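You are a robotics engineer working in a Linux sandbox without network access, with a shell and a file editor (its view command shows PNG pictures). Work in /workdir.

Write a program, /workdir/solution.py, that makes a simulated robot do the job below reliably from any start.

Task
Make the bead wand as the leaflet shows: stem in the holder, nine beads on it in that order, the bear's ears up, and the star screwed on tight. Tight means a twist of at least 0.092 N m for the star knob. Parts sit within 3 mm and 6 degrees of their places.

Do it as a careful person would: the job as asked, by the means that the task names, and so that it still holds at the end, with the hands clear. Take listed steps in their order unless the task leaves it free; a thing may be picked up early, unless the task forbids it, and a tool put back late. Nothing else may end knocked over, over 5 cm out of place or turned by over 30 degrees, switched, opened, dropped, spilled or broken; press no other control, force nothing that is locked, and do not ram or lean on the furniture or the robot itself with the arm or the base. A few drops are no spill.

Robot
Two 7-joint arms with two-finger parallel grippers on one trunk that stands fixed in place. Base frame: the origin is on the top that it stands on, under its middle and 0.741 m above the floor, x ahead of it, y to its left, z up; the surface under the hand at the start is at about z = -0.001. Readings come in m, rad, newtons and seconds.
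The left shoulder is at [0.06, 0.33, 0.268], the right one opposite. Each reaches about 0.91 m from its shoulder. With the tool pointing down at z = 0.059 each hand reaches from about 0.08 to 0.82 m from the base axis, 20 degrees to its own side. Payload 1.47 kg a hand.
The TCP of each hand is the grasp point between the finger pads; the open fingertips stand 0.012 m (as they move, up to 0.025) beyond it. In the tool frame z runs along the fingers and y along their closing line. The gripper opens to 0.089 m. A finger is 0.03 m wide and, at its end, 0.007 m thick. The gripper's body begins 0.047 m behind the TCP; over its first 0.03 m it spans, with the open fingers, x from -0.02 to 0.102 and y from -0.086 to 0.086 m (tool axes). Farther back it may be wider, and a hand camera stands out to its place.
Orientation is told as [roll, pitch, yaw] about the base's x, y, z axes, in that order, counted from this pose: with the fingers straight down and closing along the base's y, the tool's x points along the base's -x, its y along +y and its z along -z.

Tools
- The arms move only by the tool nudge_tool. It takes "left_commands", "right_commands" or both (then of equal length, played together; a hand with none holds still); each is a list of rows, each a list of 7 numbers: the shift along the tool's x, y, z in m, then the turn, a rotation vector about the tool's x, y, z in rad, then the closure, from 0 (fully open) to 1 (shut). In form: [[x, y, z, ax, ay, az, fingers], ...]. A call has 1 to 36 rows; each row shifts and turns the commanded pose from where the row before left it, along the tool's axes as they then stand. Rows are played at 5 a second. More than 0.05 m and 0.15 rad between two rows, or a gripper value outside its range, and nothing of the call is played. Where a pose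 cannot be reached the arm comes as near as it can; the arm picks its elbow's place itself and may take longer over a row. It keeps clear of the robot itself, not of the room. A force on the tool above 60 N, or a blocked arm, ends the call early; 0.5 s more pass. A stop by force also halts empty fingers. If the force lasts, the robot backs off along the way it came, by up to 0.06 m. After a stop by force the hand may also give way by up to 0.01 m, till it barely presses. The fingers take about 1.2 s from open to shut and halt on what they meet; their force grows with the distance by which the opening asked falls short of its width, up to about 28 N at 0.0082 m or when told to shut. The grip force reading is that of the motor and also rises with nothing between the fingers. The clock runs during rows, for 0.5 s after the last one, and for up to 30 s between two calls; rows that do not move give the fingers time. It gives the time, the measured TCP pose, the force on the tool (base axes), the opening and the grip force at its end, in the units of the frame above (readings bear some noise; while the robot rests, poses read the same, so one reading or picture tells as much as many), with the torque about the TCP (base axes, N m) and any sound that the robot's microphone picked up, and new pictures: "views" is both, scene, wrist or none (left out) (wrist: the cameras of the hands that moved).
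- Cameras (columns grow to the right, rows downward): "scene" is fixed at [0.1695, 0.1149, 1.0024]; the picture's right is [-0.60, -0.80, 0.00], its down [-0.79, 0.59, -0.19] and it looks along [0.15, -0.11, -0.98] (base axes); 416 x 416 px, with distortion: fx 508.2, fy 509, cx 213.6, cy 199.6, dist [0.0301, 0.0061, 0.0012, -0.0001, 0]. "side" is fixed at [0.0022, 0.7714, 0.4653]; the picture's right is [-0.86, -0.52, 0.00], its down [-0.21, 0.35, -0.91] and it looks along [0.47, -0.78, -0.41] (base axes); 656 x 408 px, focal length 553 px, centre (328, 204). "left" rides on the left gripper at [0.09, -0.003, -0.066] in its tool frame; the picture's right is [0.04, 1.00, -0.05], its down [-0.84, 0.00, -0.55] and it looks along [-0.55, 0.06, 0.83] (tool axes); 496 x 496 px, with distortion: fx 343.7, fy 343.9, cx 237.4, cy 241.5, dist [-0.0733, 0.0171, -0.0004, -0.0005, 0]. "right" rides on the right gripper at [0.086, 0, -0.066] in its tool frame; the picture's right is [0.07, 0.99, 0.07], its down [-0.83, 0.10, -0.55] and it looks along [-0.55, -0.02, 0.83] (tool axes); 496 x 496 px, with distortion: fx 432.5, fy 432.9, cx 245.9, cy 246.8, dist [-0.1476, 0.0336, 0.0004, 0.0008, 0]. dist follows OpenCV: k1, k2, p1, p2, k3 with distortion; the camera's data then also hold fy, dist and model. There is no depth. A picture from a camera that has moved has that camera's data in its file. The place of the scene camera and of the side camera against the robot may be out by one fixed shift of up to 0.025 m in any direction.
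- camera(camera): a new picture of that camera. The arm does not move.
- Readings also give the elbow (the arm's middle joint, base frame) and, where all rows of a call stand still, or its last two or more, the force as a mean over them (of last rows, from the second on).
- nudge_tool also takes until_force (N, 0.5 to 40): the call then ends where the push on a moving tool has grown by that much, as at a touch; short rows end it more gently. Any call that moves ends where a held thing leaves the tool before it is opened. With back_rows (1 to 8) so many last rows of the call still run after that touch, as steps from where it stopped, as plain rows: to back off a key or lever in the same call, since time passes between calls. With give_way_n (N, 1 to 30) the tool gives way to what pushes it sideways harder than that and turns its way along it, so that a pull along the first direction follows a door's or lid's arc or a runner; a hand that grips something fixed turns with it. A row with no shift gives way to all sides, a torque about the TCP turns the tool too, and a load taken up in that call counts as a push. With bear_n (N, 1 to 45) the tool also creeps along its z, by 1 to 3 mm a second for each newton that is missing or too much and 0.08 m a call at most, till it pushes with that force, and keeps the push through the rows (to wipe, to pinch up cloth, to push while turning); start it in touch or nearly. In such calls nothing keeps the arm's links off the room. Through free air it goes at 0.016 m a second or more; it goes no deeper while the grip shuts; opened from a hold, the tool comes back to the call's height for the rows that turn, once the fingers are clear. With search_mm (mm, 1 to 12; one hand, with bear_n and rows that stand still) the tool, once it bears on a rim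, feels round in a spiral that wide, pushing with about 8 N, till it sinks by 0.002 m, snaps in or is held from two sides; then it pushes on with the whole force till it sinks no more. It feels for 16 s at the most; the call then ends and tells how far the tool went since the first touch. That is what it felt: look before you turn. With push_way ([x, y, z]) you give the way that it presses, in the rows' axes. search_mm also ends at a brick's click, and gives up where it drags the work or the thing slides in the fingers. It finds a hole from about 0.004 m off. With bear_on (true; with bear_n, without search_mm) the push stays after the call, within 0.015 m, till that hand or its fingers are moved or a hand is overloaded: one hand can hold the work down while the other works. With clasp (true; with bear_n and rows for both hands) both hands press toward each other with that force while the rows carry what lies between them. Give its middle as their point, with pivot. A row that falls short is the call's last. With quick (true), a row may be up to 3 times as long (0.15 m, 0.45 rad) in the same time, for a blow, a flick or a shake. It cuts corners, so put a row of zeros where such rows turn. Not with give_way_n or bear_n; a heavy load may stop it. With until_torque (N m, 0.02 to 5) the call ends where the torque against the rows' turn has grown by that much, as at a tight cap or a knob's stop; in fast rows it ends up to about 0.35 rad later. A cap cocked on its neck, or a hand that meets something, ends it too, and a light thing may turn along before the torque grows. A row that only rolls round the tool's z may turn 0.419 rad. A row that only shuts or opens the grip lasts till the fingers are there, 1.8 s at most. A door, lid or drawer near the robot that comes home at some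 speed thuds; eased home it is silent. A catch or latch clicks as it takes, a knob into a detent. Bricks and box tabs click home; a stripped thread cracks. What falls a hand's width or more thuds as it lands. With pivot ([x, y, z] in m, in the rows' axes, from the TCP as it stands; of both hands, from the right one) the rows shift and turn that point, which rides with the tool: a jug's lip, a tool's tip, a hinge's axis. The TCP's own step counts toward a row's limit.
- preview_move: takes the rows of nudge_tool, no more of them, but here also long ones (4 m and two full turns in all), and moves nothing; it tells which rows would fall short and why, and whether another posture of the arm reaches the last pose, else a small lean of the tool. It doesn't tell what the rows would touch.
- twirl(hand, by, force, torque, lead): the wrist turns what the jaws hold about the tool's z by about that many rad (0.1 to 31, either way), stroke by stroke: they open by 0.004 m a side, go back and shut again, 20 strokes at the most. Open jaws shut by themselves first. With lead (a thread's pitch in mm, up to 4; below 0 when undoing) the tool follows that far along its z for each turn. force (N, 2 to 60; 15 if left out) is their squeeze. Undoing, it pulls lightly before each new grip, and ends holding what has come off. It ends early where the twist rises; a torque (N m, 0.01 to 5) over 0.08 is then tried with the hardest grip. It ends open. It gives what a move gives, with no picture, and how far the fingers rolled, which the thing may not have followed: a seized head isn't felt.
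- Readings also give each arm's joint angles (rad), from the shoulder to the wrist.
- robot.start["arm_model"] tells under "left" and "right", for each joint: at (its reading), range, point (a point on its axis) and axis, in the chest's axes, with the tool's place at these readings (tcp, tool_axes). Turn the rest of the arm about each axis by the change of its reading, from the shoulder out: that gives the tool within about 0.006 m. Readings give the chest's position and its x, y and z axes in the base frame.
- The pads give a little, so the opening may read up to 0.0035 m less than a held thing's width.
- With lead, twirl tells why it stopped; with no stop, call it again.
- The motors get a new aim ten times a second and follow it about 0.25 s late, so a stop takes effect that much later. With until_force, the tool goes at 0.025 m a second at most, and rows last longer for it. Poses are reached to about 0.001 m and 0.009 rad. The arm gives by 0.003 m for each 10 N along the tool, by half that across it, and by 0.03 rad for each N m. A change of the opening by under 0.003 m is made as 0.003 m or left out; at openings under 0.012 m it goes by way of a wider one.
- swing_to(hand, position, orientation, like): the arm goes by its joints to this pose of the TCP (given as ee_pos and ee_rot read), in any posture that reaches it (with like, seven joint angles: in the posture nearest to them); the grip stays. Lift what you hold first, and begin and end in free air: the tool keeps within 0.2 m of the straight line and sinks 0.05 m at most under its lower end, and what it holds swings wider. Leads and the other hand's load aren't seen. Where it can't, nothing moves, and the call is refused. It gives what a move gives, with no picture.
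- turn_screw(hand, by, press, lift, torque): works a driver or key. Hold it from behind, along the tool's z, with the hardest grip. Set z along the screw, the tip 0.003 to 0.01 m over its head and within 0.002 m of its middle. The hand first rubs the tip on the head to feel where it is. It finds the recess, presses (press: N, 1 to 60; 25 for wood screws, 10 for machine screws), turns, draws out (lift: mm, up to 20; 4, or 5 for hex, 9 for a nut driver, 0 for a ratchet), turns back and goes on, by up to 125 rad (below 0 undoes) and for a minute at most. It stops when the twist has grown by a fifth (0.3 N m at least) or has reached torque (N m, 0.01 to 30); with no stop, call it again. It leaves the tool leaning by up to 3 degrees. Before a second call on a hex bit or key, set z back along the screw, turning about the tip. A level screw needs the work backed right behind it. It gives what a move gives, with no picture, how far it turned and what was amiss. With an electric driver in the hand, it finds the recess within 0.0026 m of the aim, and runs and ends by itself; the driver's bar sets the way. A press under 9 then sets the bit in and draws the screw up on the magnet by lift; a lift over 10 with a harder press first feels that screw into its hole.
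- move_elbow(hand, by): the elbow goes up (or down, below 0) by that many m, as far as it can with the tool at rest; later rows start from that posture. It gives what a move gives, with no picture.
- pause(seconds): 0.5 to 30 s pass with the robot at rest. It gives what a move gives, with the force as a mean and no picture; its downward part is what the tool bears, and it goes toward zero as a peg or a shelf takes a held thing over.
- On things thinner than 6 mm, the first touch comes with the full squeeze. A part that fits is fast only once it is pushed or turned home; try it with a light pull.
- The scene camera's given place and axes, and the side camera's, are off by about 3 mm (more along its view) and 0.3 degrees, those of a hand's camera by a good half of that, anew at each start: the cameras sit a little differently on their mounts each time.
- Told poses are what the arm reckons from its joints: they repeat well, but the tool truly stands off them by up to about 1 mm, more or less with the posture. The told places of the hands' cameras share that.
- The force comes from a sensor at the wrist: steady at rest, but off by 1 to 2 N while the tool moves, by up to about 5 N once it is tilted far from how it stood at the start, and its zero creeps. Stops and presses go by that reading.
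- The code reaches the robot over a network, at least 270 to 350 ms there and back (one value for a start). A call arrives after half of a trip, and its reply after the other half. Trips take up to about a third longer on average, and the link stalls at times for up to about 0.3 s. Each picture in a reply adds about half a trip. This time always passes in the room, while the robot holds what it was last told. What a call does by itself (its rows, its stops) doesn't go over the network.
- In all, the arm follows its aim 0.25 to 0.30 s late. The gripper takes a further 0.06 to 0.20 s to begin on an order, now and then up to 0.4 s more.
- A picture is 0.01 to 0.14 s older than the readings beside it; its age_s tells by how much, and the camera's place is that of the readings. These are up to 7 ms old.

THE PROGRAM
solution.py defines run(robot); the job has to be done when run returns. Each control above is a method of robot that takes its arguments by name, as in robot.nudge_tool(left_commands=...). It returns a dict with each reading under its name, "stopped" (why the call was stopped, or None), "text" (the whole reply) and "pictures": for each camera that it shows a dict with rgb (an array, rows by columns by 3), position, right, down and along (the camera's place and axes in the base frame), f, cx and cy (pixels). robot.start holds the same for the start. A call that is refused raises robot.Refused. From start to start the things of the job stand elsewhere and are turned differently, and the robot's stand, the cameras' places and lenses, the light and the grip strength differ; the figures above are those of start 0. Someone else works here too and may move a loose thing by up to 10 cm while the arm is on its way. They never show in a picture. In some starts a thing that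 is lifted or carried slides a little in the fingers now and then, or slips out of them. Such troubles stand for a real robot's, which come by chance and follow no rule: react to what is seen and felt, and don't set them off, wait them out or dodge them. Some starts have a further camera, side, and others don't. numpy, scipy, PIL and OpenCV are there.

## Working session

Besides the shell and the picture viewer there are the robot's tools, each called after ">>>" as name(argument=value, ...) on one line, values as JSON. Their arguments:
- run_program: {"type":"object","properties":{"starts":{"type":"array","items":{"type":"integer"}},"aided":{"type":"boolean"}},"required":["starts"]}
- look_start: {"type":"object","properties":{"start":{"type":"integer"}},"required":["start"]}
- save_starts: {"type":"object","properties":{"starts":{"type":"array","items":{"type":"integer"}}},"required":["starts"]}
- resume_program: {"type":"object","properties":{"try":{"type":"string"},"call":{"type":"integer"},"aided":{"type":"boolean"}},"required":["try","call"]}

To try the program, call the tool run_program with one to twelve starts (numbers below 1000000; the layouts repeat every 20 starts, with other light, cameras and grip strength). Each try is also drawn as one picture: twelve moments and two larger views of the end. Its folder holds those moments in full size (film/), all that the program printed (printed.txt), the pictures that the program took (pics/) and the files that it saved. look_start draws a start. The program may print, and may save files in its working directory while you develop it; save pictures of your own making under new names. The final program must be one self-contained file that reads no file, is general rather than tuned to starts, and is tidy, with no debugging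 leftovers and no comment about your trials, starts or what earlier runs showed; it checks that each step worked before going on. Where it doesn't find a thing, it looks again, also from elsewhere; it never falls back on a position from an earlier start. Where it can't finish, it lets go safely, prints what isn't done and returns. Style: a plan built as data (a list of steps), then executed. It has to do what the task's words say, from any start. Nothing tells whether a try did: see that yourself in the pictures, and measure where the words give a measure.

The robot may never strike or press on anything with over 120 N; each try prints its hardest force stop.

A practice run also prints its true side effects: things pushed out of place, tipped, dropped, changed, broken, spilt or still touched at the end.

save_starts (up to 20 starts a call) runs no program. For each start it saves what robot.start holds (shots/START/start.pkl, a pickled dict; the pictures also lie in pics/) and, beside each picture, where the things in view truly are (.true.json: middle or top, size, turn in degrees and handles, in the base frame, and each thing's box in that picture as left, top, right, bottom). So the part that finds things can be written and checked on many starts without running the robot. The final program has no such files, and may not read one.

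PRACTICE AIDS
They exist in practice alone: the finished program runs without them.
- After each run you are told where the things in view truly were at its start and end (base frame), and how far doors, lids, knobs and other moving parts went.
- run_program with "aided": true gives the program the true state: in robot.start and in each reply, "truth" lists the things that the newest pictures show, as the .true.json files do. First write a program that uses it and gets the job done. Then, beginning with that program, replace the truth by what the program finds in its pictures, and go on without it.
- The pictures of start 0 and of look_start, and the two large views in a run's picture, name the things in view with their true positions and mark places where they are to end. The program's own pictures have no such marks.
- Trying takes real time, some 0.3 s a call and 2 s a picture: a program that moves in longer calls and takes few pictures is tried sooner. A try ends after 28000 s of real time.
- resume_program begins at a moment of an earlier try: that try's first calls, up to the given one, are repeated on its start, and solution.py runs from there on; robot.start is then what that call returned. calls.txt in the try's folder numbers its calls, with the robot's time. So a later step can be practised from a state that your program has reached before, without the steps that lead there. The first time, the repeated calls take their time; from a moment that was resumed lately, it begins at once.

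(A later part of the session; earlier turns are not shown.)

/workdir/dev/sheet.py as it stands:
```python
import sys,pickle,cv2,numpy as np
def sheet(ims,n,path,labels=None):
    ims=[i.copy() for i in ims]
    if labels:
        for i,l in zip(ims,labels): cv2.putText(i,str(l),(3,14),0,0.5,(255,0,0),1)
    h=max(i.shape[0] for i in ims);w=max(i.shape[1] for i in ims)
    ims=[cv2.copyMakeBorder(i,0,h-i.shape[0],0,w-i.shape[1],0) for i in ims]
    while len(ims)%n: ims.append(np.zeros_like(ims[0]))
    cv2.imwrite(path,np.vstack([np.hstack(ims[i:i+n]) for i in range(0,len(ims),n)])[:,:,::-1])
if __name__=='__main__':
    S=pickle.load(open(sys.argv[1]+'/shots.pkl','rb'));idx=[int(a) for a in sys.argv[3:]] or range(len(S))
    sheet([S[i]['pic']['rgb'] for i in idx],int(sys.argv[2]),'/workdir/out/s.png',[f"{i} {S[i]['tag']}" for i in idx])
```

>>> run_program(starts=[226,227,228,229,231,232,233,234,235,236])

```text
start 226: the program ran to its end; ended at 973 s after 485 calls; force stops 0; side effects: none; picture: runs/062_start226/film.png
truly, at the start (base frame, m): wand stem middle [0.452, 0.09, 0.009], turned -8.0 degrees; white ring bead middle [0.497, 0.199, -0.003], turned -148.0 degrees; purple round bead middle [0.304, -0.129, -0.001], turned 71.0 degrees; yellow cube bead middle [0.263, -0.017, -0.001], turned 167.0 degrees; pink round bead middle [0.428, -0.217, -0.001], turned 67.0 degrees; bear head bead middle [0.457, -0.079, 0.002], turned 52.0 degrees; green round bead middle [0.292, 0.198, -0.001], turned 15.0 degrees; blue cube bead middle [0.176, -0.308, -0.001], turned 105.0 degrees; pink round bead middle [0.282, 0.046, -0.001], turned -12.0 degrees; white ring bead middle [0.369, 0.003, -0.003], turned -92.0 degrees; star knob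 middle [0.377, -0.139, -0.002], turned 87.0 degrees; wand leaflet middle [0.604, -0.124, 0.126], turned -98.0 degrees; red cube bead middle [0.36, 0.143, -0.001], turned -102.0 degrees; orange round bead middle [0.229, -0.254, -0.001], turned -79.0 degrees; white lidded tub middle [0.71, 0.292, 0.021], turned -87.0 degrees
truly, at the end (base frame, m): wand stem middle [0.344, -0.067, 0.104], turned -98.0 degrees; white ring bead middle [0.344, -0.068, 0.194], turned 142.0 degrees; purple round bead middle [0.344, -0.067, 0.086], turned 70.0 degrees; yellow cube bead middle [0.344, -0.067, 0.101], turned -179.0 degrees; pink round bead middle [0.344, -0.068, 0.181], turned 63.0 degrees; bear head bead middle [0.344, -0.067, 0.134], turned 9.0 degrees; green round bead middle [0.344, -0.068, 0.151], turned 18.0 degrees; blue cube bead middle [0.344, -0.067, 0.166], turned 112.0 degrees; pink round bead middle [0.344, -0.067, 0.116], turned -80.0 degrees; white ring bead middle [0.344, -0.067, 0.073], turned -109.0 degrees; star knob middle [0.344, -0.067, 0.221], turned -62.0 degrees; orange round bead middle [0.229, -0.254, -0.001], turned -79.0 degrees
thread bead 5: the brown part is no longer where it was
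The star is tightened with 0.143 N m.
The bead wand is finished.

start 227: the program ran to its end; ended at 875 s after 444 calls; force stops 0; side effects: none; picture: runs/062_start227/film.png
truly, at the start (base frame, m): wand stem middle [0.407, 0.164, 0.017], turned 59.0 degrees; white ring bead middle [0.247, 0.226, 0.003], turned -120.0 degrees; purple round bead middle [0.463, 0.089, 0.006], turned -170.0 degrees; yellow cube bead middle [0.401, -0.073, 0.006], turned -138.0 degrees; pink round bead middle [0.465, -0.104, 0.006], turned -142.0 degrees; bear head bead middle [0.336, -0.292, 0.009], turned 160.0 degrees; green round bead middle [0.342, -0.142, 0.006], turned -178.0 degrees; blue cube bead middle [0.396, -0.01, 0.006], turned 124.0 degrees; pink round bead middle [0.276, -0.077, 0.006], turned -78.0 degrees; white ring bead middle [0.302, 0.069, 0.003], turned -152.0 degrees; star knob middle [0.339, -0.233, 0.005], turned 69.0 degrees; red cube bead middle [0.311, 0.174, 0.006], turned -49.0 degrees; orange round bead middle [0.282, -0.226, 0.006], turned -47.0 degrees; wand leaflet middle [0.602, 0.015, 0.124], turned -84.0 degrees
truly, at the end (base frame, m): wand stem middle [0.34, -0.012, 0.12], turned -85.0 degrees; white ring bead middle [0.339, -0.012, 0.219], turned 166.0 degrees; purple round bead middle [0.34, -0.011, 0.1], turned 156.0 degrees; yellow cube bead middle [0.34, -0.012, 0.116], turned -137.0 degrees; pink round bead middle [0.339, -0.012, 0.205], turned -161.0 degrees; bear head bead middle [0.34, -0.012, 0.152], turned -132.0 degrees; green round bead middle [0.339, -0.012, 0.172], turned -158.0 degrees; blue cube bead middle [0.339, -0.012, 0.188], turned 132.0 degrees; pink round bead middle [0.339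, -0.011, 0.133], turned -55.0 degrees; white ring bead middle [0.34, -0.012, 0.086], turned 156.0 degrees; star knob middle [0.34, -0.012, 0.248], turned -41.0 degrees; orange round bead middle [0.282, -0.226, 0.006], turned -47.0 degrees; red cube bead middle [0.311, 0.174, 0.006], turned -49.0 degrees
thread bead 6: the green part is no longer where it was
The star is tightened with 0.149 N m.
The bead wand is finished.

start 228: the program ran to its end; ended at 917 s after 432 calls; force stops 0; side effects: none; picture: runs/062_start228/film.png
truly, at the start (base frame, m): wand stem middle [0.296, 0.195, 0.014], turned 5.0 degrees; white ring bead middle [0.078, -0.096, 0.001], turned 72.0 degrees; purple round bead middle [0.331, -0.239, 0.003], turned 14.0 degrees; yellow cube bead middle [0.213, 0.129, 0.003], turned -112.0 degrees; pink round bead middle [0.101, -0.005, 0.003], turned 120.0 degrees; bear head bead middle [0.355, 0.307, 0.006], turned -60.0 degrees; green round bead middle [0.152, 0.063, 0.003], turned -91.0 degrees; blue cube bead middle [0.219, 0.175, 0.003], turned 85.0 degrees; pink round bead middle [0.048, 0.107, 0.003], turned -56.0 degrees; white ring bead middle [0.313, -0.042, 0.001], turned 0.0 degrees; star knob middle [0.24, -0.055, 0.002], turned 50.0 degrees; wand leaflet middle [0.482, -0.001, 0.127], turned -84.0 degrees; red cube bead middle [0.194, 0.23, 0.003], turned -71.0 degrees; orange round bead middle [0.174, -0.182, 0.003], turned -55.0 degrees; white lidded tub middle [0.501, 0.452, 0.023], turned -67.0 degrees; yellow lidded tub middle [0.572, -0.402, 0.023], turned -132.0 degrees
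truly, at the end (base frame, m): wand stem middle [0.227, 0.019, 0.118], turned -84.0 degrees; white ring bead middle [0.227, 0.019, 0.217], turned 75.0 degrees; purple round bead middle [0.227, 0.019, 0.098], turned 29.0 degrees; yellow cube bead middle [0.227, 0.019, 0.115], turned -90.0 degrees; pink round bead middle [0.227, 0.02, 0.131], turned 107.0 degrees; bear head bead middle [0.227, 0.019, 0.151], turned 127.0 degrees; green round bead middle [0.227, 0.019, 0.17], turned -116.0 degrees; blue cube bead middle [0.227, 0.019, 0.187], turned 113.0 degrees; pink round bead middle [0.227, 0.019, 0.203], turned -102.0 degrees; white ring bead middle [0.227, 0.019, 0.084], turned 26.0 degrees; star knob middle [0.227, 0.019, 0.246], turned 178.0 degrees; red cube bead middle [0.194, 0.23, 0.003], turned -71.0 degrees; orange round bead middle [0.174, -0.182, 0.003], turned -55.0 degrees
The star is tightened with 0.140 N m.
The bead wand is finished.

start 229: the program ran to its end; ended at 1011 s after 499 calls; force stops 0; side effects: none; picture: runs/062_start229/film.png
truly, at the start (base frame, m): wand stem middle [0.356, 0.246, 0.009], turned 6.0 degrees; white ring bead middle [0.314, -0.276, -0.004], turned -100.0 degrees; purple round bead middle [0.216, -0.178, -0.001], turned 82.0 degrees; yellow cube bead middle [0.418, 0.068, -0.001], turned -130.0 degrees; pink round bead middle [0.409, 0.389, -0.001], turned -156.0 degrees; bear head bead middle [0.166, -0.002, 0.001], turned 96.0 degrees; green round bead middle [0.322, -0.156, -0.001], turned -97.0 degrees; blue cube bead middle [0.403, 0.186, -0.001], turned -88.0 degrees; pink round bead middle [0.207, 0.036, -0.001], turned -88.0 degrees; white ring bead middle [0.169, 0.097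, -0.004], turned -168.0 degrees; star knob middle [0.213, -0.025, -0.003], turned -123.0 degrees; white lidded tub middle [0.58, 0.484, 0.02], turned -100.0 degrees; wand leaflet middle [0.546, 0.136, 0.132], turned -90.0 degrees; pink lidded tub middle [0.576, 0.583, 0.02], turned -119.0 degrees; orange round bead middle [0.2, -0.122, -0.001], turned -63.0 degrees; red cube bead middle [0.247, 0.276, -0.001], turned -31.0 degrees
truly, at the end (base frame, m): wand stem middle [0.273, 0.074, 0.104], turned -89.0 degrees; white ring bead middle [0.273, 0.074, 0.195], turned -134.0 degrees; purple round bead middle [0.273, 0.074, 0.085], turned 82.0 degrees; yellow cube bead middle [0.272, 0.074, 0.101], turned -114.0 degrees; pink round bead middle [0.273, 0.074, 0.182], turned 134.0 degrees; bear head bead middle [0.273, 0.074, 0.134], turned 72.0 degrees; green round bead middle [0.273, 0.074, 0.151], turned -83.0 degrees; blue cube bead middle [0.273, 0.074, 0.167], turned -162.0 degrees; pink round bead middle [0.273, 0.074, 0.116], turned -93.0 degrees; white ring bead middle [0.273, 0.074, 0.073], turned 128.0 degrees; star knob middle [0.273, 0.074, 0.221], turned -96.0 degrees; red cube bead middle [0.247, 0.276, -0.001], turned -31.0 degrees
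thread bead 9: the fingers didn't close on the white part
The star is tightened with 0.140 N m.
The bead wand is finished.

start 231: the program ran to its end; ended at 913 s after 455 calls; force stops 0; side effects: none; picture: runs/062_start231/film.png
truly, at the start (base frame, m): wand stem middle [0.409, 0.266, 0.016], turned 4.0 degrees; white ring bead middle [0.114, -0.123, 0.004], turned 57.0 degrees; purple round bead middle [0.276, 0.037, 0.006], turned -105.0 degrees; yellow cube bead middle [0.366, -0.015, 0.006], turned 93.0 degrees; pink round bead middle [0.225, -0.258, 0.006], turned -133.0 degrees; bear head bead middle [0.247, 0.111, 0.009], turned -114.0 degrees; green round bead middle [0.378, 0.059, 0.006], turned 1.0 degrees; blue cube bead middle [0.385, 0.122, 0.006], turned 29.0 degrees; pink round bead middle [0.129, 0.16, 0.006], turned 173.0 degrees; white ring bead middle [0.257, -0.047, 0.004], turned 95.0 degrees; star knob middle [0.423, -0.169, 0.005], turned -53.0 degrees; wand leaflet middle [0.592, 0.133, 0.13], turned -89.0 degrees; orange round bead middle [0.266, -0.101, 0.006], turned -44.0 degrees; red cube bead middle [0.316, 0.305, 0.006], turned -26.0 degrees; yellow lidded tub middle [0.656, -0.37, 0.026], turned -115.0 degrees
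truly, at the end (base frame, m): wand stem middle [0.331, 0.092, 0.113], turned 91.0 degrees; white ring bead middle [0.331, 0.093, 0.205], turned 71.0 degrees; purple round bead middle [0.332, 0.093, 0.094], turned -86.0 degrees; yellow cube bead middle [0.331, 0.093, 0.109], turned 108.0 degrees; pink round bead middle [0.331, 0.092, 0.192], turned -166.0 degrees; bear head bead middle [0.331, 0.093, 0.143], turned -139.0 degrees; green round bead middle [0.331, 0.092, 0.161], turned 14.0 degrees; blue cube bead middle [0.332, 0.093, 0.176], turned -5.0 degrees; pink round bead middle [0.332, 0.093, 0.125], turned 147.0 degrees; white ring bead middle [0.332, 0.093, 0.081], turned 119.0 degrees; star knob middle [0.331, 0.092, 0.232], turned -31.0 degrees; red cube bead middle [0.316, 0.305, 0.006], turned -26.0 degrees
thread bead 3: the yellow part is no longer where it was
The star is tightened with 0.144 N m.
The bead wand is finished.

start 232: the program ran to its end; ended at 900 s after 470 calls; force stops 0; side effects: none; picture: runs/062_start232/film.png
truly, at the start (base frame, m): wand stem middle [0.367, 0.102, 0.014], turned 17.0 degrees; white ring bead middle [0.399, -0.481, 0.0], turned -127.0 degrees; purple round bead middle [0.198, -0.258, 0.003], turned -167.0 degrees; yellow cube bead middle [0.25, -0.151, 0.003], turned -138.0 degrees; pink round bead middle [0.243, -0.002, 0.003], turned -78.0 degrees; bear head bead middle [0.323, -0.184, 0.006], turned 78.0 degrees; green round bead middle [0.207, -0.14, 0.003], turned -97.0 degrees; blue cube bead middle [0.422, -0.145, 0.003], turned -131.0 degrees; pink round bead middle [0.223, 0.064, 0.003], turned 29.0 degrees; white ring bead middle [0.372, -0.19, 0.0], turned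 64.0 degrees; star knob middle [0.268, 0.26, 0.002], turned -47.0 degrees; wand leaflet middle [0.543, 0.004, 0.132], turned -73.0 degrees; red cube bead middle [0.261, 0.112, 0.003], turned -14.0 degrees; orange round bead middle [0.306, -0.295, 0.003], turned -36.0 degrees; white lidded tub middle [0.536, 0.383, 0.026], turned -74.0 degrees; pink lidded tub middle [0.504, 0.477, 0.026], turned -99.0 degrees
truly, at the end (base frame, m): wand stem middle [0.324, -0.082, 0.116], turned -76.0 degrees; white ring bead middle [0.324, -0.082, 0.214], turned -60.0 degrees; purple round bead middle [0.324, -0.082, 0.096], turned -159.0 degrees; yellow cube bead middle [0.324, -0.082, 0.113], turned -135.0 degrees; pink round bead middle [0.324, -0.082, 0.129], turned -75.0 degrees; bear head bead middle [0.324, -0.082, 0.148], turned 82.0 degrees; green round bead middle [0.324, -0.082, 0.168], turned -119.0 degrees; blue cube bead middle [0.324, -0.082, 0.184], turned -68.0 degrees; pink round bead middle [0.324, -0.082, 0.2], turned 1.0 degrees; white ring bead middle [0.324, -0.082, 0.082], turned 92.0 degrees; star knob middle [0.324, -0.082, 0.243], turned -106.0 degrees; orange round bead middle [0.306, -0.295, 0.003], turned -36.0 degrees
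The star is tightened with 0.145 N m.
The bead wand is finished.

start 233: the program ran to its end; ended at 918 s after 468 calls; force stops 0; side effects: none; picture: runs/062_start233/film.png
truly, at the start (base frame, m): wand stem middle [0.468, 0.169, 0.011], turned -12.0 degrees; white ring bead middle [0.362, -0.016, -0.002], turned 138.0 degrees; purple round bead middle [0.288, -0.012, 0.0], turned 60.0 degrees; yellow cube bead middle [0.299, 0.219, 0.0], turned 31.0 degrees; pink round bead middle [0.586, 0.29, 0.0], turned 99.0 degrees; bear head bead middle [0.149, -0.093, 0.003], turned 48.0 degrees; green round bead middle [0.298, -0.114, 0.0], turned 117.0 degrees; blue cube bead middle [0.208, 0.212, 0.0], turned 51.0 degrees; pink round bead middle [0.037, -0.172, 0.0], turned 53.0 degrees; white ring bead middle [0.491, 0.355, -0.002], turned 68.0 degrees; star knob middle [0.369, -0.287, -0.001], turned 38.0 degrees; wand leaflet middle [0.584, -0.013, 0.125], turned -98.0 degrees; red cube bead middle [0.388, 0.215, 0.0], turned -98.0 degrees; orange round bead middle [0.217, -0.156, 0.0], turned -98.0 degrees; yellow lidded tub middle [0.533, -0.489, 0.022], turned -52.0 degrees
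truly, at the end (base frame, m): wand stem middle [0.343, 0.023, 0.106], turned 75.0 degrees; white ring bead middle [0.344, 0.023, 0.075], turned 140.0 degrees; purple round bead middle [0.343, 0.023, 0.088], turned 56.0 degrees; yellow cube bead middle [0.343, 0.024, 0.103], turned -23.0 degrees; pink round bead middle [0.343, 0.023, 0.118], turned 29.0 degrees; bear head bead middle [0.343, 0.023, 0.137], turned 47.0 degrees; green round bead middle [0.344, 0.023, 0.155], turned 160.0 degrees; blue cube bead middle [0.344, 0.024, 0.17], turned -24.0 degrees; pink round bead middle [0.344, 0.023, 0.185], turned 70.0 degrees; white ring bead middle [0.344, 0.024, 0.198], turned 21.0 degrees; star knob middle [0.343, 0.023, 0.225], turned -154.0 degrees; red cube bead middle [0.388, 0.215, 0.0], turned -98.0 degrees; orange round bead middle [0.217, -0.156, 0.0], turned -98.0 degrees
The star is tightened with 0.143 N m.
The bead wand is finished.

start 234: the program ran to its end; ended at 967 s after 485 calls; force stops 0; side effects: none; picture: runs/062_start234/film.png
truly, at the start (base frame, m): wand stem middle [0.323, 0.266, 0.019], turned 11.0 degrees; white ring bead middle [0.321, 0.065, 0.005], turned -45.0 degrees; purple round bead middle [0.153, 0.113, 0.008], turned -39.0 degrees; yellow cube bead middle [0.164, 0.042, 0.008], turned -91.0 degrees; pink round bead middle [0.363, 0.027, 0.008], turned 144.0 degrees; bear head bead middle [0.181, 0.205, 0.011], turned 37.0 degrees; green round bead middle [0.415, -0.091, 0.008], turned -56.0 degrees; blue cube bead middle [0.288, 0.211, 0.008], turned -163.0 degrees; pink round bead middle [0.201, -0.03, 0.008], turned -56.0 degrees; white ring bead middle [0.253, -0.243, 0.005], turned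 54.0 degrees; star knob middle [0.325, -0.241, 0.007], turned 37.0 degrees; wand leaflet middle [0.527, 0.13, 0.134], turned -80.0 degrees; orange round bead middle [0.237, -0.124, 0.008], turned -37.0 degrees; red cube bead middle [0.227, 0.292, 0.008], turned -41.0 degrees; yellow lidded tub middle [0.651, -0.327, 0.031], turned -99.0 degrees; white lidded tub middle [0.506, 0.536, 0.031], turned -77.0 degrees
truly, at the end (base frame, m): wand stem middle [0.267, 0.086, 0.123], turned 100.0 degrees; white ring bead middle [0.267, 0.086, 0.088], turned -109.0 degrees; purple round bead middle [0.267, 0.085, 0.102], turned -42.0 degrees; yellow cube bead middle [0.267, 0.086, 0.119], turned -91.0 degrees; pink round bead middle [0.267, 0.086, 0.136], turned 120.0 degrees; bear head bead middle [0.267, 0.086, 0.155], turned 36.0 degrees; green round bead middle [0.268, 0.086, 0.175], turned -24.0 degrees; blue cube bead middle [0.267, 0.086, 0.191], turned 156.0 degrees; pink round bead middle [0.267, 0.086, 0.208], turned -83.0 degrees; white ring bead middle [0.268, 0.086, 0.222], turned 5.0 degrees; star knob middle [0.267, 0.086, 0.251], turned 176.0 degrees; red cube bead middle [0.227, 0.292, 0.008], turned -41.0 degrees
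start the star on its thread: the star part has shifted in the fingers
The star is tightened with 0.132 N m.
The bead wand is finished.

start 235: the program ran to its end; ended at 871 s after 439 calls; force stops 0; side effects: none; picture: runs/062_start235/film.png
truly, at the start (base frame, m): wand stem middle [0.4, 0.153, 0.011], turned 15.0 degrees; white ring bead middle [0.473, -0.033, -0.002], turned -137.0 degrees; purple round bead middle [0.405, -0.129, 0.0], turned -149.0 degrees; yellow cube bead middle [0.518, -0.285, 0.0], turned 160.0 degrees; pink round bead middle [0.195, 0.216, 0.0], turned 68.0 degrees; bear head bead middle [0.14, 0.154, 0.003], turned 104.0 degrees; green round bead middle [0.277, 0.039, 0.0], turned 58.0 degrees; blue cube bead middle [0.325, 0.114, 0.0], turned -58.0 degrees; pink round bead middle [0.319, 0.059, 0.0], turned -2.0 degrees; white ring bead middle [0.403, -0.239, -0.002], turned 51.0 degrees; star knob middle [0.43, -0.296, -0.001], turned 172.0 degrees; orange round bead middle [0.337, -0.25, 0.0], turned -40.0 degrees; red cube bead middle [0.312, 0.163, 0.0], turned -129.0 degrees; wand leaflet middle [0.592, 0.068, 0.122], turned -75.0 degrees
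truly, at the end (base frame, m): wand stem middle [0.356, -0.031, 0.114], turned -78.0 degrees; white ring bead middle [0.355, -0.031, 0.08], turned -115.0 degrees; purple round bead middle [0.355, -0.03, 0.094], turned -130.0 degrees; yellow cube bead middle [0.355, -0.031, 0.11], turned -159.0 degrees; pink round bead middle [0.355, -0.031, 0.199], turned 65.0 degrees; bear head bead middle [0.355, -0.031, 0.146], turned 80.0 degrees; green round bead middle [0.355, -0.03, 0.166], turned 55.0 degrees; blue cube bead middle [0.355, -0.031, 0.182], turned -93.0 degrees; pink round bead middle [0.356, -0.031, 0.127], turned -55.0 degrees; white ring bead middle [0.355, -0.031, 0.212], turned 67.0 degrees; star knob middle [0.356, -0.031, 0.241], turned 132.0 degrees; orange round bead middle [0.337, -0.25, 0.0], turned -40.0 degrees; red cube bead middle [0.312, 0.163, 0.0], turned -129.0 degrees
The star is tightened with 0.143 N m.
The bead wand is finished.

start 236: the program ran to its end; ended at 916 s after 459 calls; force stops 0; side effects: none; picture: runs/062_start236/film.png
truly, at the start (base frame, m): wand stem middle [0.415, 0.049, 0.016], turned -5.0 degrees; white ring bead middle [0.388, -0.179, 0.004], turned 73.0 degrees; purple round bead middle [0.163, -0.18, 0.006], turned -81.0 degrees; yellow cube bead middle [0.251, 0.247, 0.006], turned -32.0 degrees; pink round bead middle [0.277, 0.191, 0.006], turned 52.0 degrees; bear head bead middle [0.231, -0.185, 0.009], turned -44.0 degrees; green round bead middle [0.186, -0.251, 0.006], turned -34.0 degrees; blue cube bead middle [0.398, 0.204, 0.006], turned 140.0 degrees; pink round bead middle [0.29, -0.197, 0.006], turned 32.0 degrees; white ring bead middle [0.274, -0.01,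 0.004], turned 2.0 degrees; star knob middle [0.36, -0.22, 0.005], turned -170.0 degrees; wand leaflet middle [0.573, -0.113, 0.125], turned -99.0 degrees; red cube bead middle [0.32, 0.101, 0.006], turned -90.0 degrees; orange round bead middle [0.212, -0.313, 0.006], turned -89.0 degrees; white lidded tub middle [0.672, 0.254, 0.029], turned -78.0 degrees
truly, at the end (base frame, m): wand stem middle [0.31, -0.11, 0.113], turned -97.0 degrees; white ring bead middle [0.31, -0.11, 0.081], turned 101.0 degrees; purple round bead middle [0.31, -0.11, 0.094], turned -80.0 degrees; yellow cube bead middle [0.311, -0.11, 0.11], turned -154.0 degrees; pink round bead middle [0.31, -0.111, 0.193], turned -39.0 degrees; bear head bead middle [0.31, -0.11, 0.144], turned 10.0 degrees; green round bead middle [0.31, -0.111, 0.162], turned -12.0 degrees; blue cube bead middle [0.31, -0.11, 0.178], turned 137.0 degrees; pink round bead middle [0.31, -0.11, 0.126], turned 31.0 degrees; white ring bead middle [0.31, -0.111, 0.206], turned -16.0 degrees; star knob middle [0.31, -0.11, 0.233], turned -70.0 degrees; orange round bead middle [0.212, -0.313, 0.006], turned -89.0 degrees
The star is tightened with 0.140 N m.
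The bead wand is finished.
```

```bash
cd /workdir/dev && cmp ../solution.py final_v8.py && cmp ../solution.py ../runs/062_start226/solution.py && cat vf.py && python vf.py '062*' && ls ../runs/062_start226/film
```

```text
from common import *
import sys,os
exec(src())
def P_(f):
    d=json.load(open(f));d['rgb']=cv2.imread(f[:-5]+'.png')[...,::-1];d.setdefault('f',d.get('fx'));return Picture(d)
runs=sorted(glob.glob('/workdir/runs/'+sys.argv[1]),key=lambda d:int(d.split('start')[1]))
H={a['layout']:a['old'] for a in pickle.load(open('/tmp/holder.pkl','rb'))}
top=[];bot=[];lf=[]
for d in runs:
    n=int(d.split('start')[1]);v=H[n%20];s=v[4];foot=v[:3]-UP*SOCKET_DEPTH*s;bear=foot+UP*s*(SHOULDER+.0096+3*.0144+.0096)
    Ps=[P_(f) for f in sorted(glob.glob(d+'/pics/*.json')) if 'true' not in f and ('left' in f or 'right' in f) and not os.path.basename(f).startswith('000')]
    C=[]
    for P in Ps:
        t=unit(P.camera.p-bear)
        if P.depth(bear)>0.05 and P.inside(P.project(bear),40) and shows_colour(P,'brown',bear,0.012*s) and norm(P.camera.p-bear)<0.3: C.append((t[2]+2*norm(P.camera.p-bear),P))
    C.sort(key=lambda c:c[0])
    def rect(P,c,w,h,px):
        t=unit(P.camera.p-c);r=unit(np.cross(UP,t));u=np.cross(t,r)
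        g=c+np.linspace(-w,w,px)[None,:,None]*r+np.linspace(h,-h,int(px*h/w))[:,None,None]*u
        m=P.project(g).astype(np.float32);return cv2.remap((255*(P.rgb/255)**.75).astype(np.uint8),m[...,0],m[...,1],cv2.INTER_CUBIC)
    a=np.vstack([rect(c[1],bear+UP*.004,0.022,0.026,130) for c in (C+C)[:2]]);cv2.putText(a,str(n),(2,12),0,.45,(255,0,0),1);top.append(a)
    P=Ps[0];k,st=find_leaflet(P,-0.005);g=np.stack(np.meshgrid(np.linspace(-.5,.5,260),np.linspace(.72,0,187)),-1)
    m=P.project(on_leaflet(st,g,-0.005)).astype(np.float32);lf.append(cv2.remap(P.rgb.astype(np.uint8),m[...,0],m[...,1],cv2.INTER_AREA))
h=len(lf)//2
cv2.imwrite('/workdir/out/s.png',np.vstack([np.hstack(top),np.hstack(lf[:h]),np.hstack(lf[h:])])[...,::-1])
00_0s.png
01_43s.png
02_83s.png
03_121s.png
04_174s.png
05_241s.png
06_304s.png
07_422s.png
08_584s.png
09_723s.png
10_847s.png
11_973s.png
```

View /workdir/out/s.png

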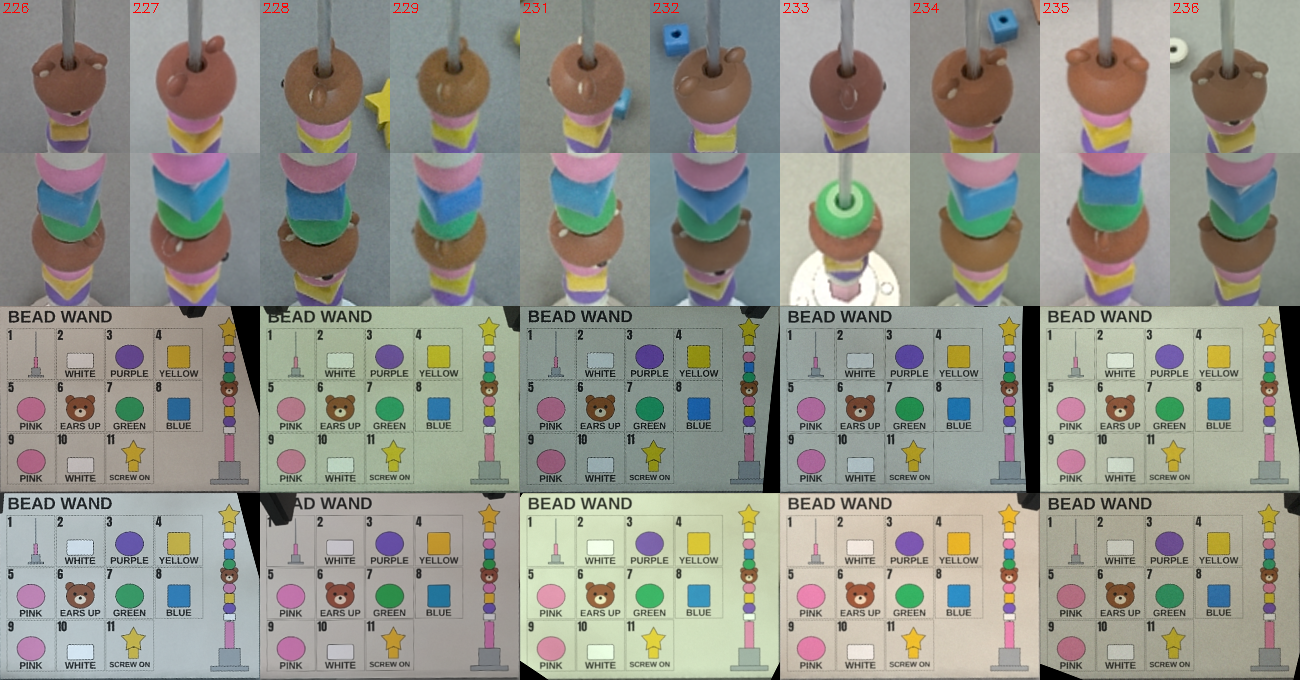

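```bash
cd /workdir/dev && for s in 226 227 229 231 234; do echo $s; ls ../runs/062_start$s/pics | grep png | sed 's/_left.png/L/;s/_right.png/R/' | tr '\n' ' '; echo; done
cat > e41.py <<'E'
from common import *
import os
ims=[];lab=[]
for s,a,b in ((229,-34,-14),(234,-20,-4)):
    for f in sorted(glob.glob(f'/workdir/runs/062_start{s}/pics/*.png'))[a:b]:
        ims.append(cv2.resize(cv2.imread(f)[...,::-1],(260,260),interpolation=cv2.INTER_AREA));lab.append(f'{s} '+os.path.basename(f)[:-4])
sheet(ims,6,'/workdir/out/s.png',lab)
E
python e41.py
```

```text
226
000L 000R 000_scene.png 000_side.png 004R 006R 009R 011R 014R 016R 019R 023L 026L 030R 032R 035R 037R 040R 043R 047L 050L 052L 057L 063L 067L 081L 083L 087L 094L 098L 100L 110L 114L 120L 127L 130L 132L 142L 145L 148L 155L 158L 160L 170R 172R 175R 182R 185R 187R 196R 199R 201R 203R 207R 212R 215R 217R 222L 225L 228L 235L 238L 240L 249R 253L 256L 263L 266L 268L 277R 279R 284L 291L 294L 296L 305L 307L 312R 319R 323R 325R 333R 336R 339R 345R 348R 350R 359R 362R 366R 382R 385R 402R 405R 412R 416R 418R 423R 425R 432R 435R 508R 
227
000L 000R 000_scene.png 000_side.png 004L 007L 009L 012L 015L 017L 020L 022L 025L 029R 032R 034R 037R 039R 042R 044R 047R 050R 057L 063L 069L 084R 089R 093R 100R 103R 106R 117L 119L 123L 130L 134L 136L 145L 151R 155R 161R 164R 167R 176R 179R 183R 189R 192R 194R 204R 207R 209R 211R 215R 221R 225R 227R 236R 239R 243R 247R 249R 251R 255R 261R 264R 266R 275R 278R 281R 288R 291R 293R 302L 304L 307L 313L 316L 319L 327L 330L 336R 342R 345R 347R 356R 358R 361R 377R 380R 386R 389R 391R 397R 399R 406R 408R 466R 
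229
000L 000R 000_scene.png 000_side.png 010L 012L 015L 018L 021L 023L 026L 028L 031L 035R 038R 040R 043R 047L 050L 053L 057L 063L 068L 083R 086R 091R 098R 103R 105R 115R 117R 122L 129L 132L 134L 144L 147L 151L 157L 160L 163L 172L 174L 180R 187R 191R 193R 202L 205L 211R 215R 219R 225R 230R 232R 241R 244R 247R 254R 258R 260R 269L 271L 274L 281L 285L 287L 298R 302L 305L 312L 315L 317L 325L 328R 333L 342R 344R 346R 350L 356L 359L 361L 370L 373L 376L 391L 395R 410R 413R 419R 422R 424R 430R 432R 439R 441R 520R 
231
000L 000R 000_scene.png 000_side.png 007L 009L 012L 015L 017L 020L 023L 025L 028L 031L 033L 036L 038L 041L 043L 046L 048L 051L 053L 056L 060L 066L 070L 085L 087L 091L 099L 102L 104L 114L 118L 122L 129L 132L 134L 144L 147L 150L 155L 158L 160L 166R 173R 176R 178R 189R 191R 194R 201R 205R 207R 217R 220R 226L 228L 232L 239L 243L 245L 254L 257R 261R 267R 270R 272R 281L 284L 289L 295L 298L 300L 309L 313R 317L 324L 327L 329L 338L 340L 343L 349L 353L 355L 364L 366L 369L 386L 389L 396L 399L 401L 406L 408L 415L 418L 475L 
234
000L 000R 000_scene.png 000_side.png 004R 009L 012L 015L 018L 020L 023L 025L 028L 032R 035R 037R 041L 044L 046L 050L 057L 061L 077L 081L 084L 092L 095L 097L 109L 112L 120R 127R 131R 133R 143R 145R 150R 156R 160R 162R 173L 177L 180L 187L 190L 192L 201L 204L 207L 210L 217R 223R 228R 230R 241L 243L 246L 253L 257L 259L 268L 271L 277R 284R 288R 290R 299R 302R 305R 311R 315R 317R 325L 327L 331L 337L 340L 342L 351L 353L 357R 373R 376R 383R 386R 388R 399L 404R 407R 413R 416R 418R 423R 425R 433R 435R 498R 
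```

View /workdir/out/s.png

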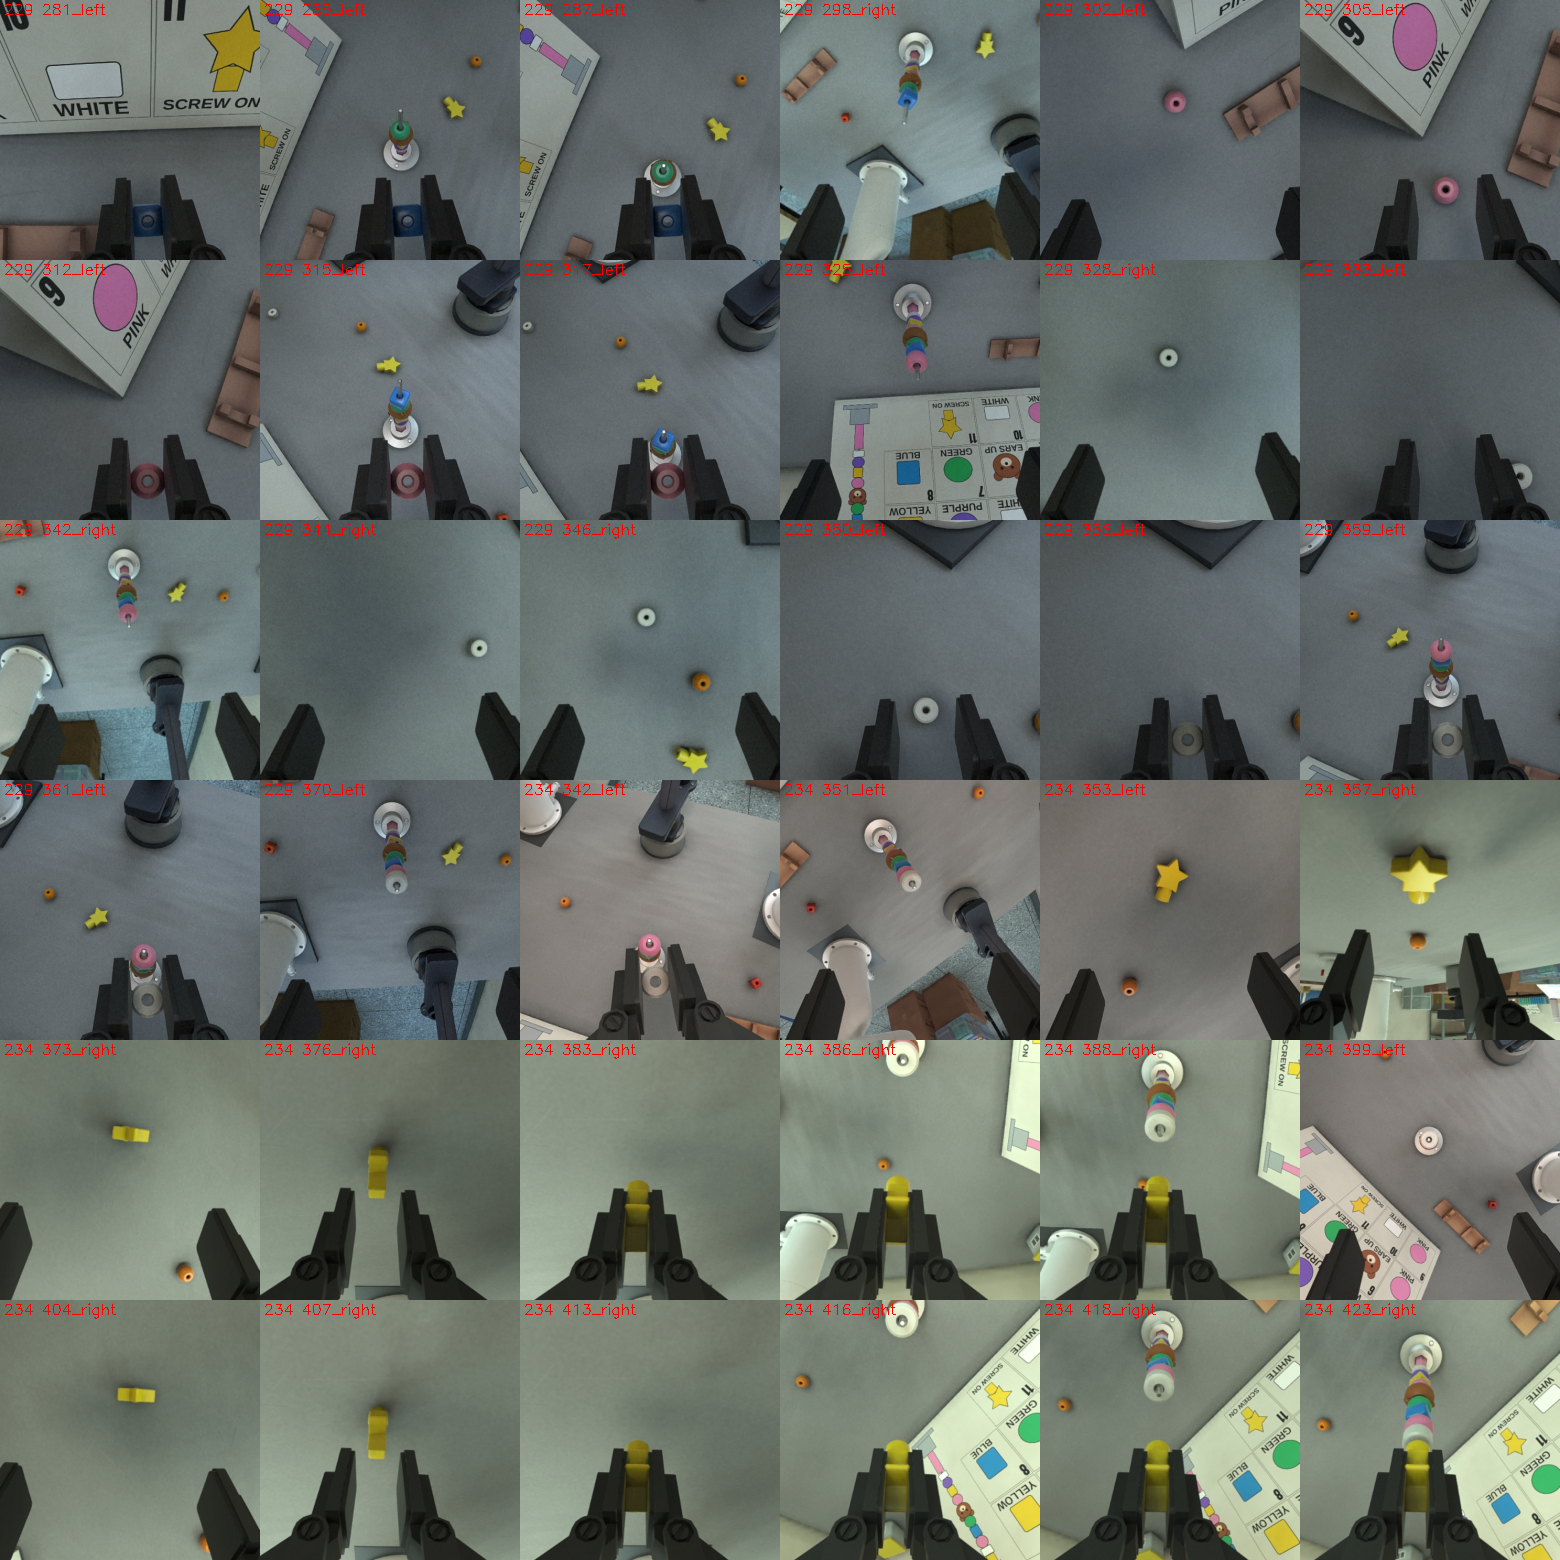

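```bash
cd /workdir/dev && cat > e42.py <<'E'
from common import *
import os
ims=[];lab=[]
for s,N in ((226,(199,207,215,217)),(227,(239,243,249,251)),(231,(147,150,158,160))):
    for n in N:
        f=glob.glob(f'/workdir/runs/062_start{s}/pics/{n:03d}_*.png')[0]
        ims.append(cv2.resize(cv2.imread(f)[...,::-1],(260,260),interpolation=cv2.INTER_AREA));lab.append(f'{s} '+os.path.basename(f)[:-4])
sheet(ims,4,'/workdir/out/s.png',lab)
E
python e42.py; cd ..; cmp solution.py runs/062_start236/solution.py && echo same
```

```text
same
```

View /workdir/out/s.png

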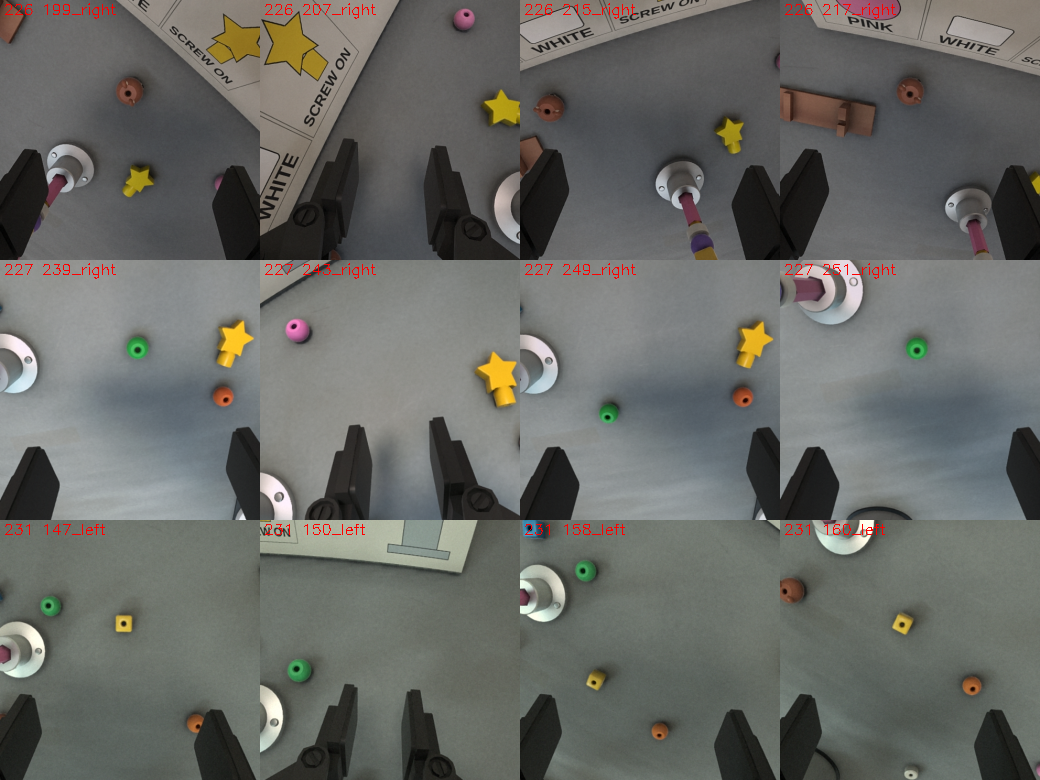

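```bash
cd /workdir/dev && sed -e '/^h=len/,$d' vf.py > vf1.py && echo "cv2.imwrite('/workdir/out/s.png',cv2.resize(np.hstack([top[0],cv2.resize(lf[0],(425,top[0].shape[0]))]),None,fx=1.4,fy=1.4)[...,::-1])" >> vf1.py && python vf1.py '059*'
```

```text
(no output)
```

View /workdir/out/s.png

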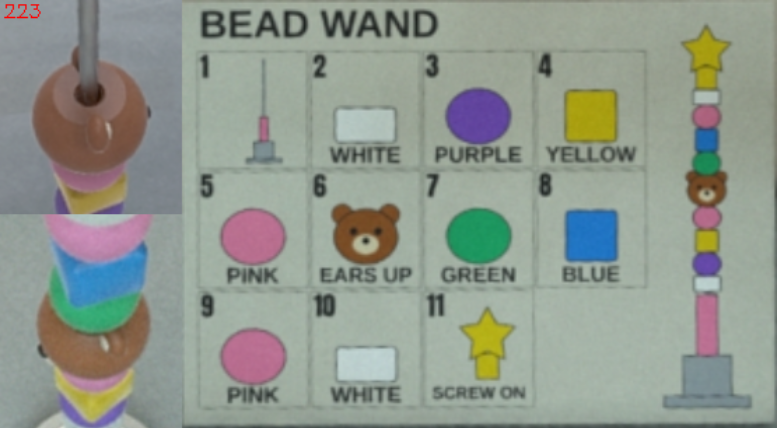

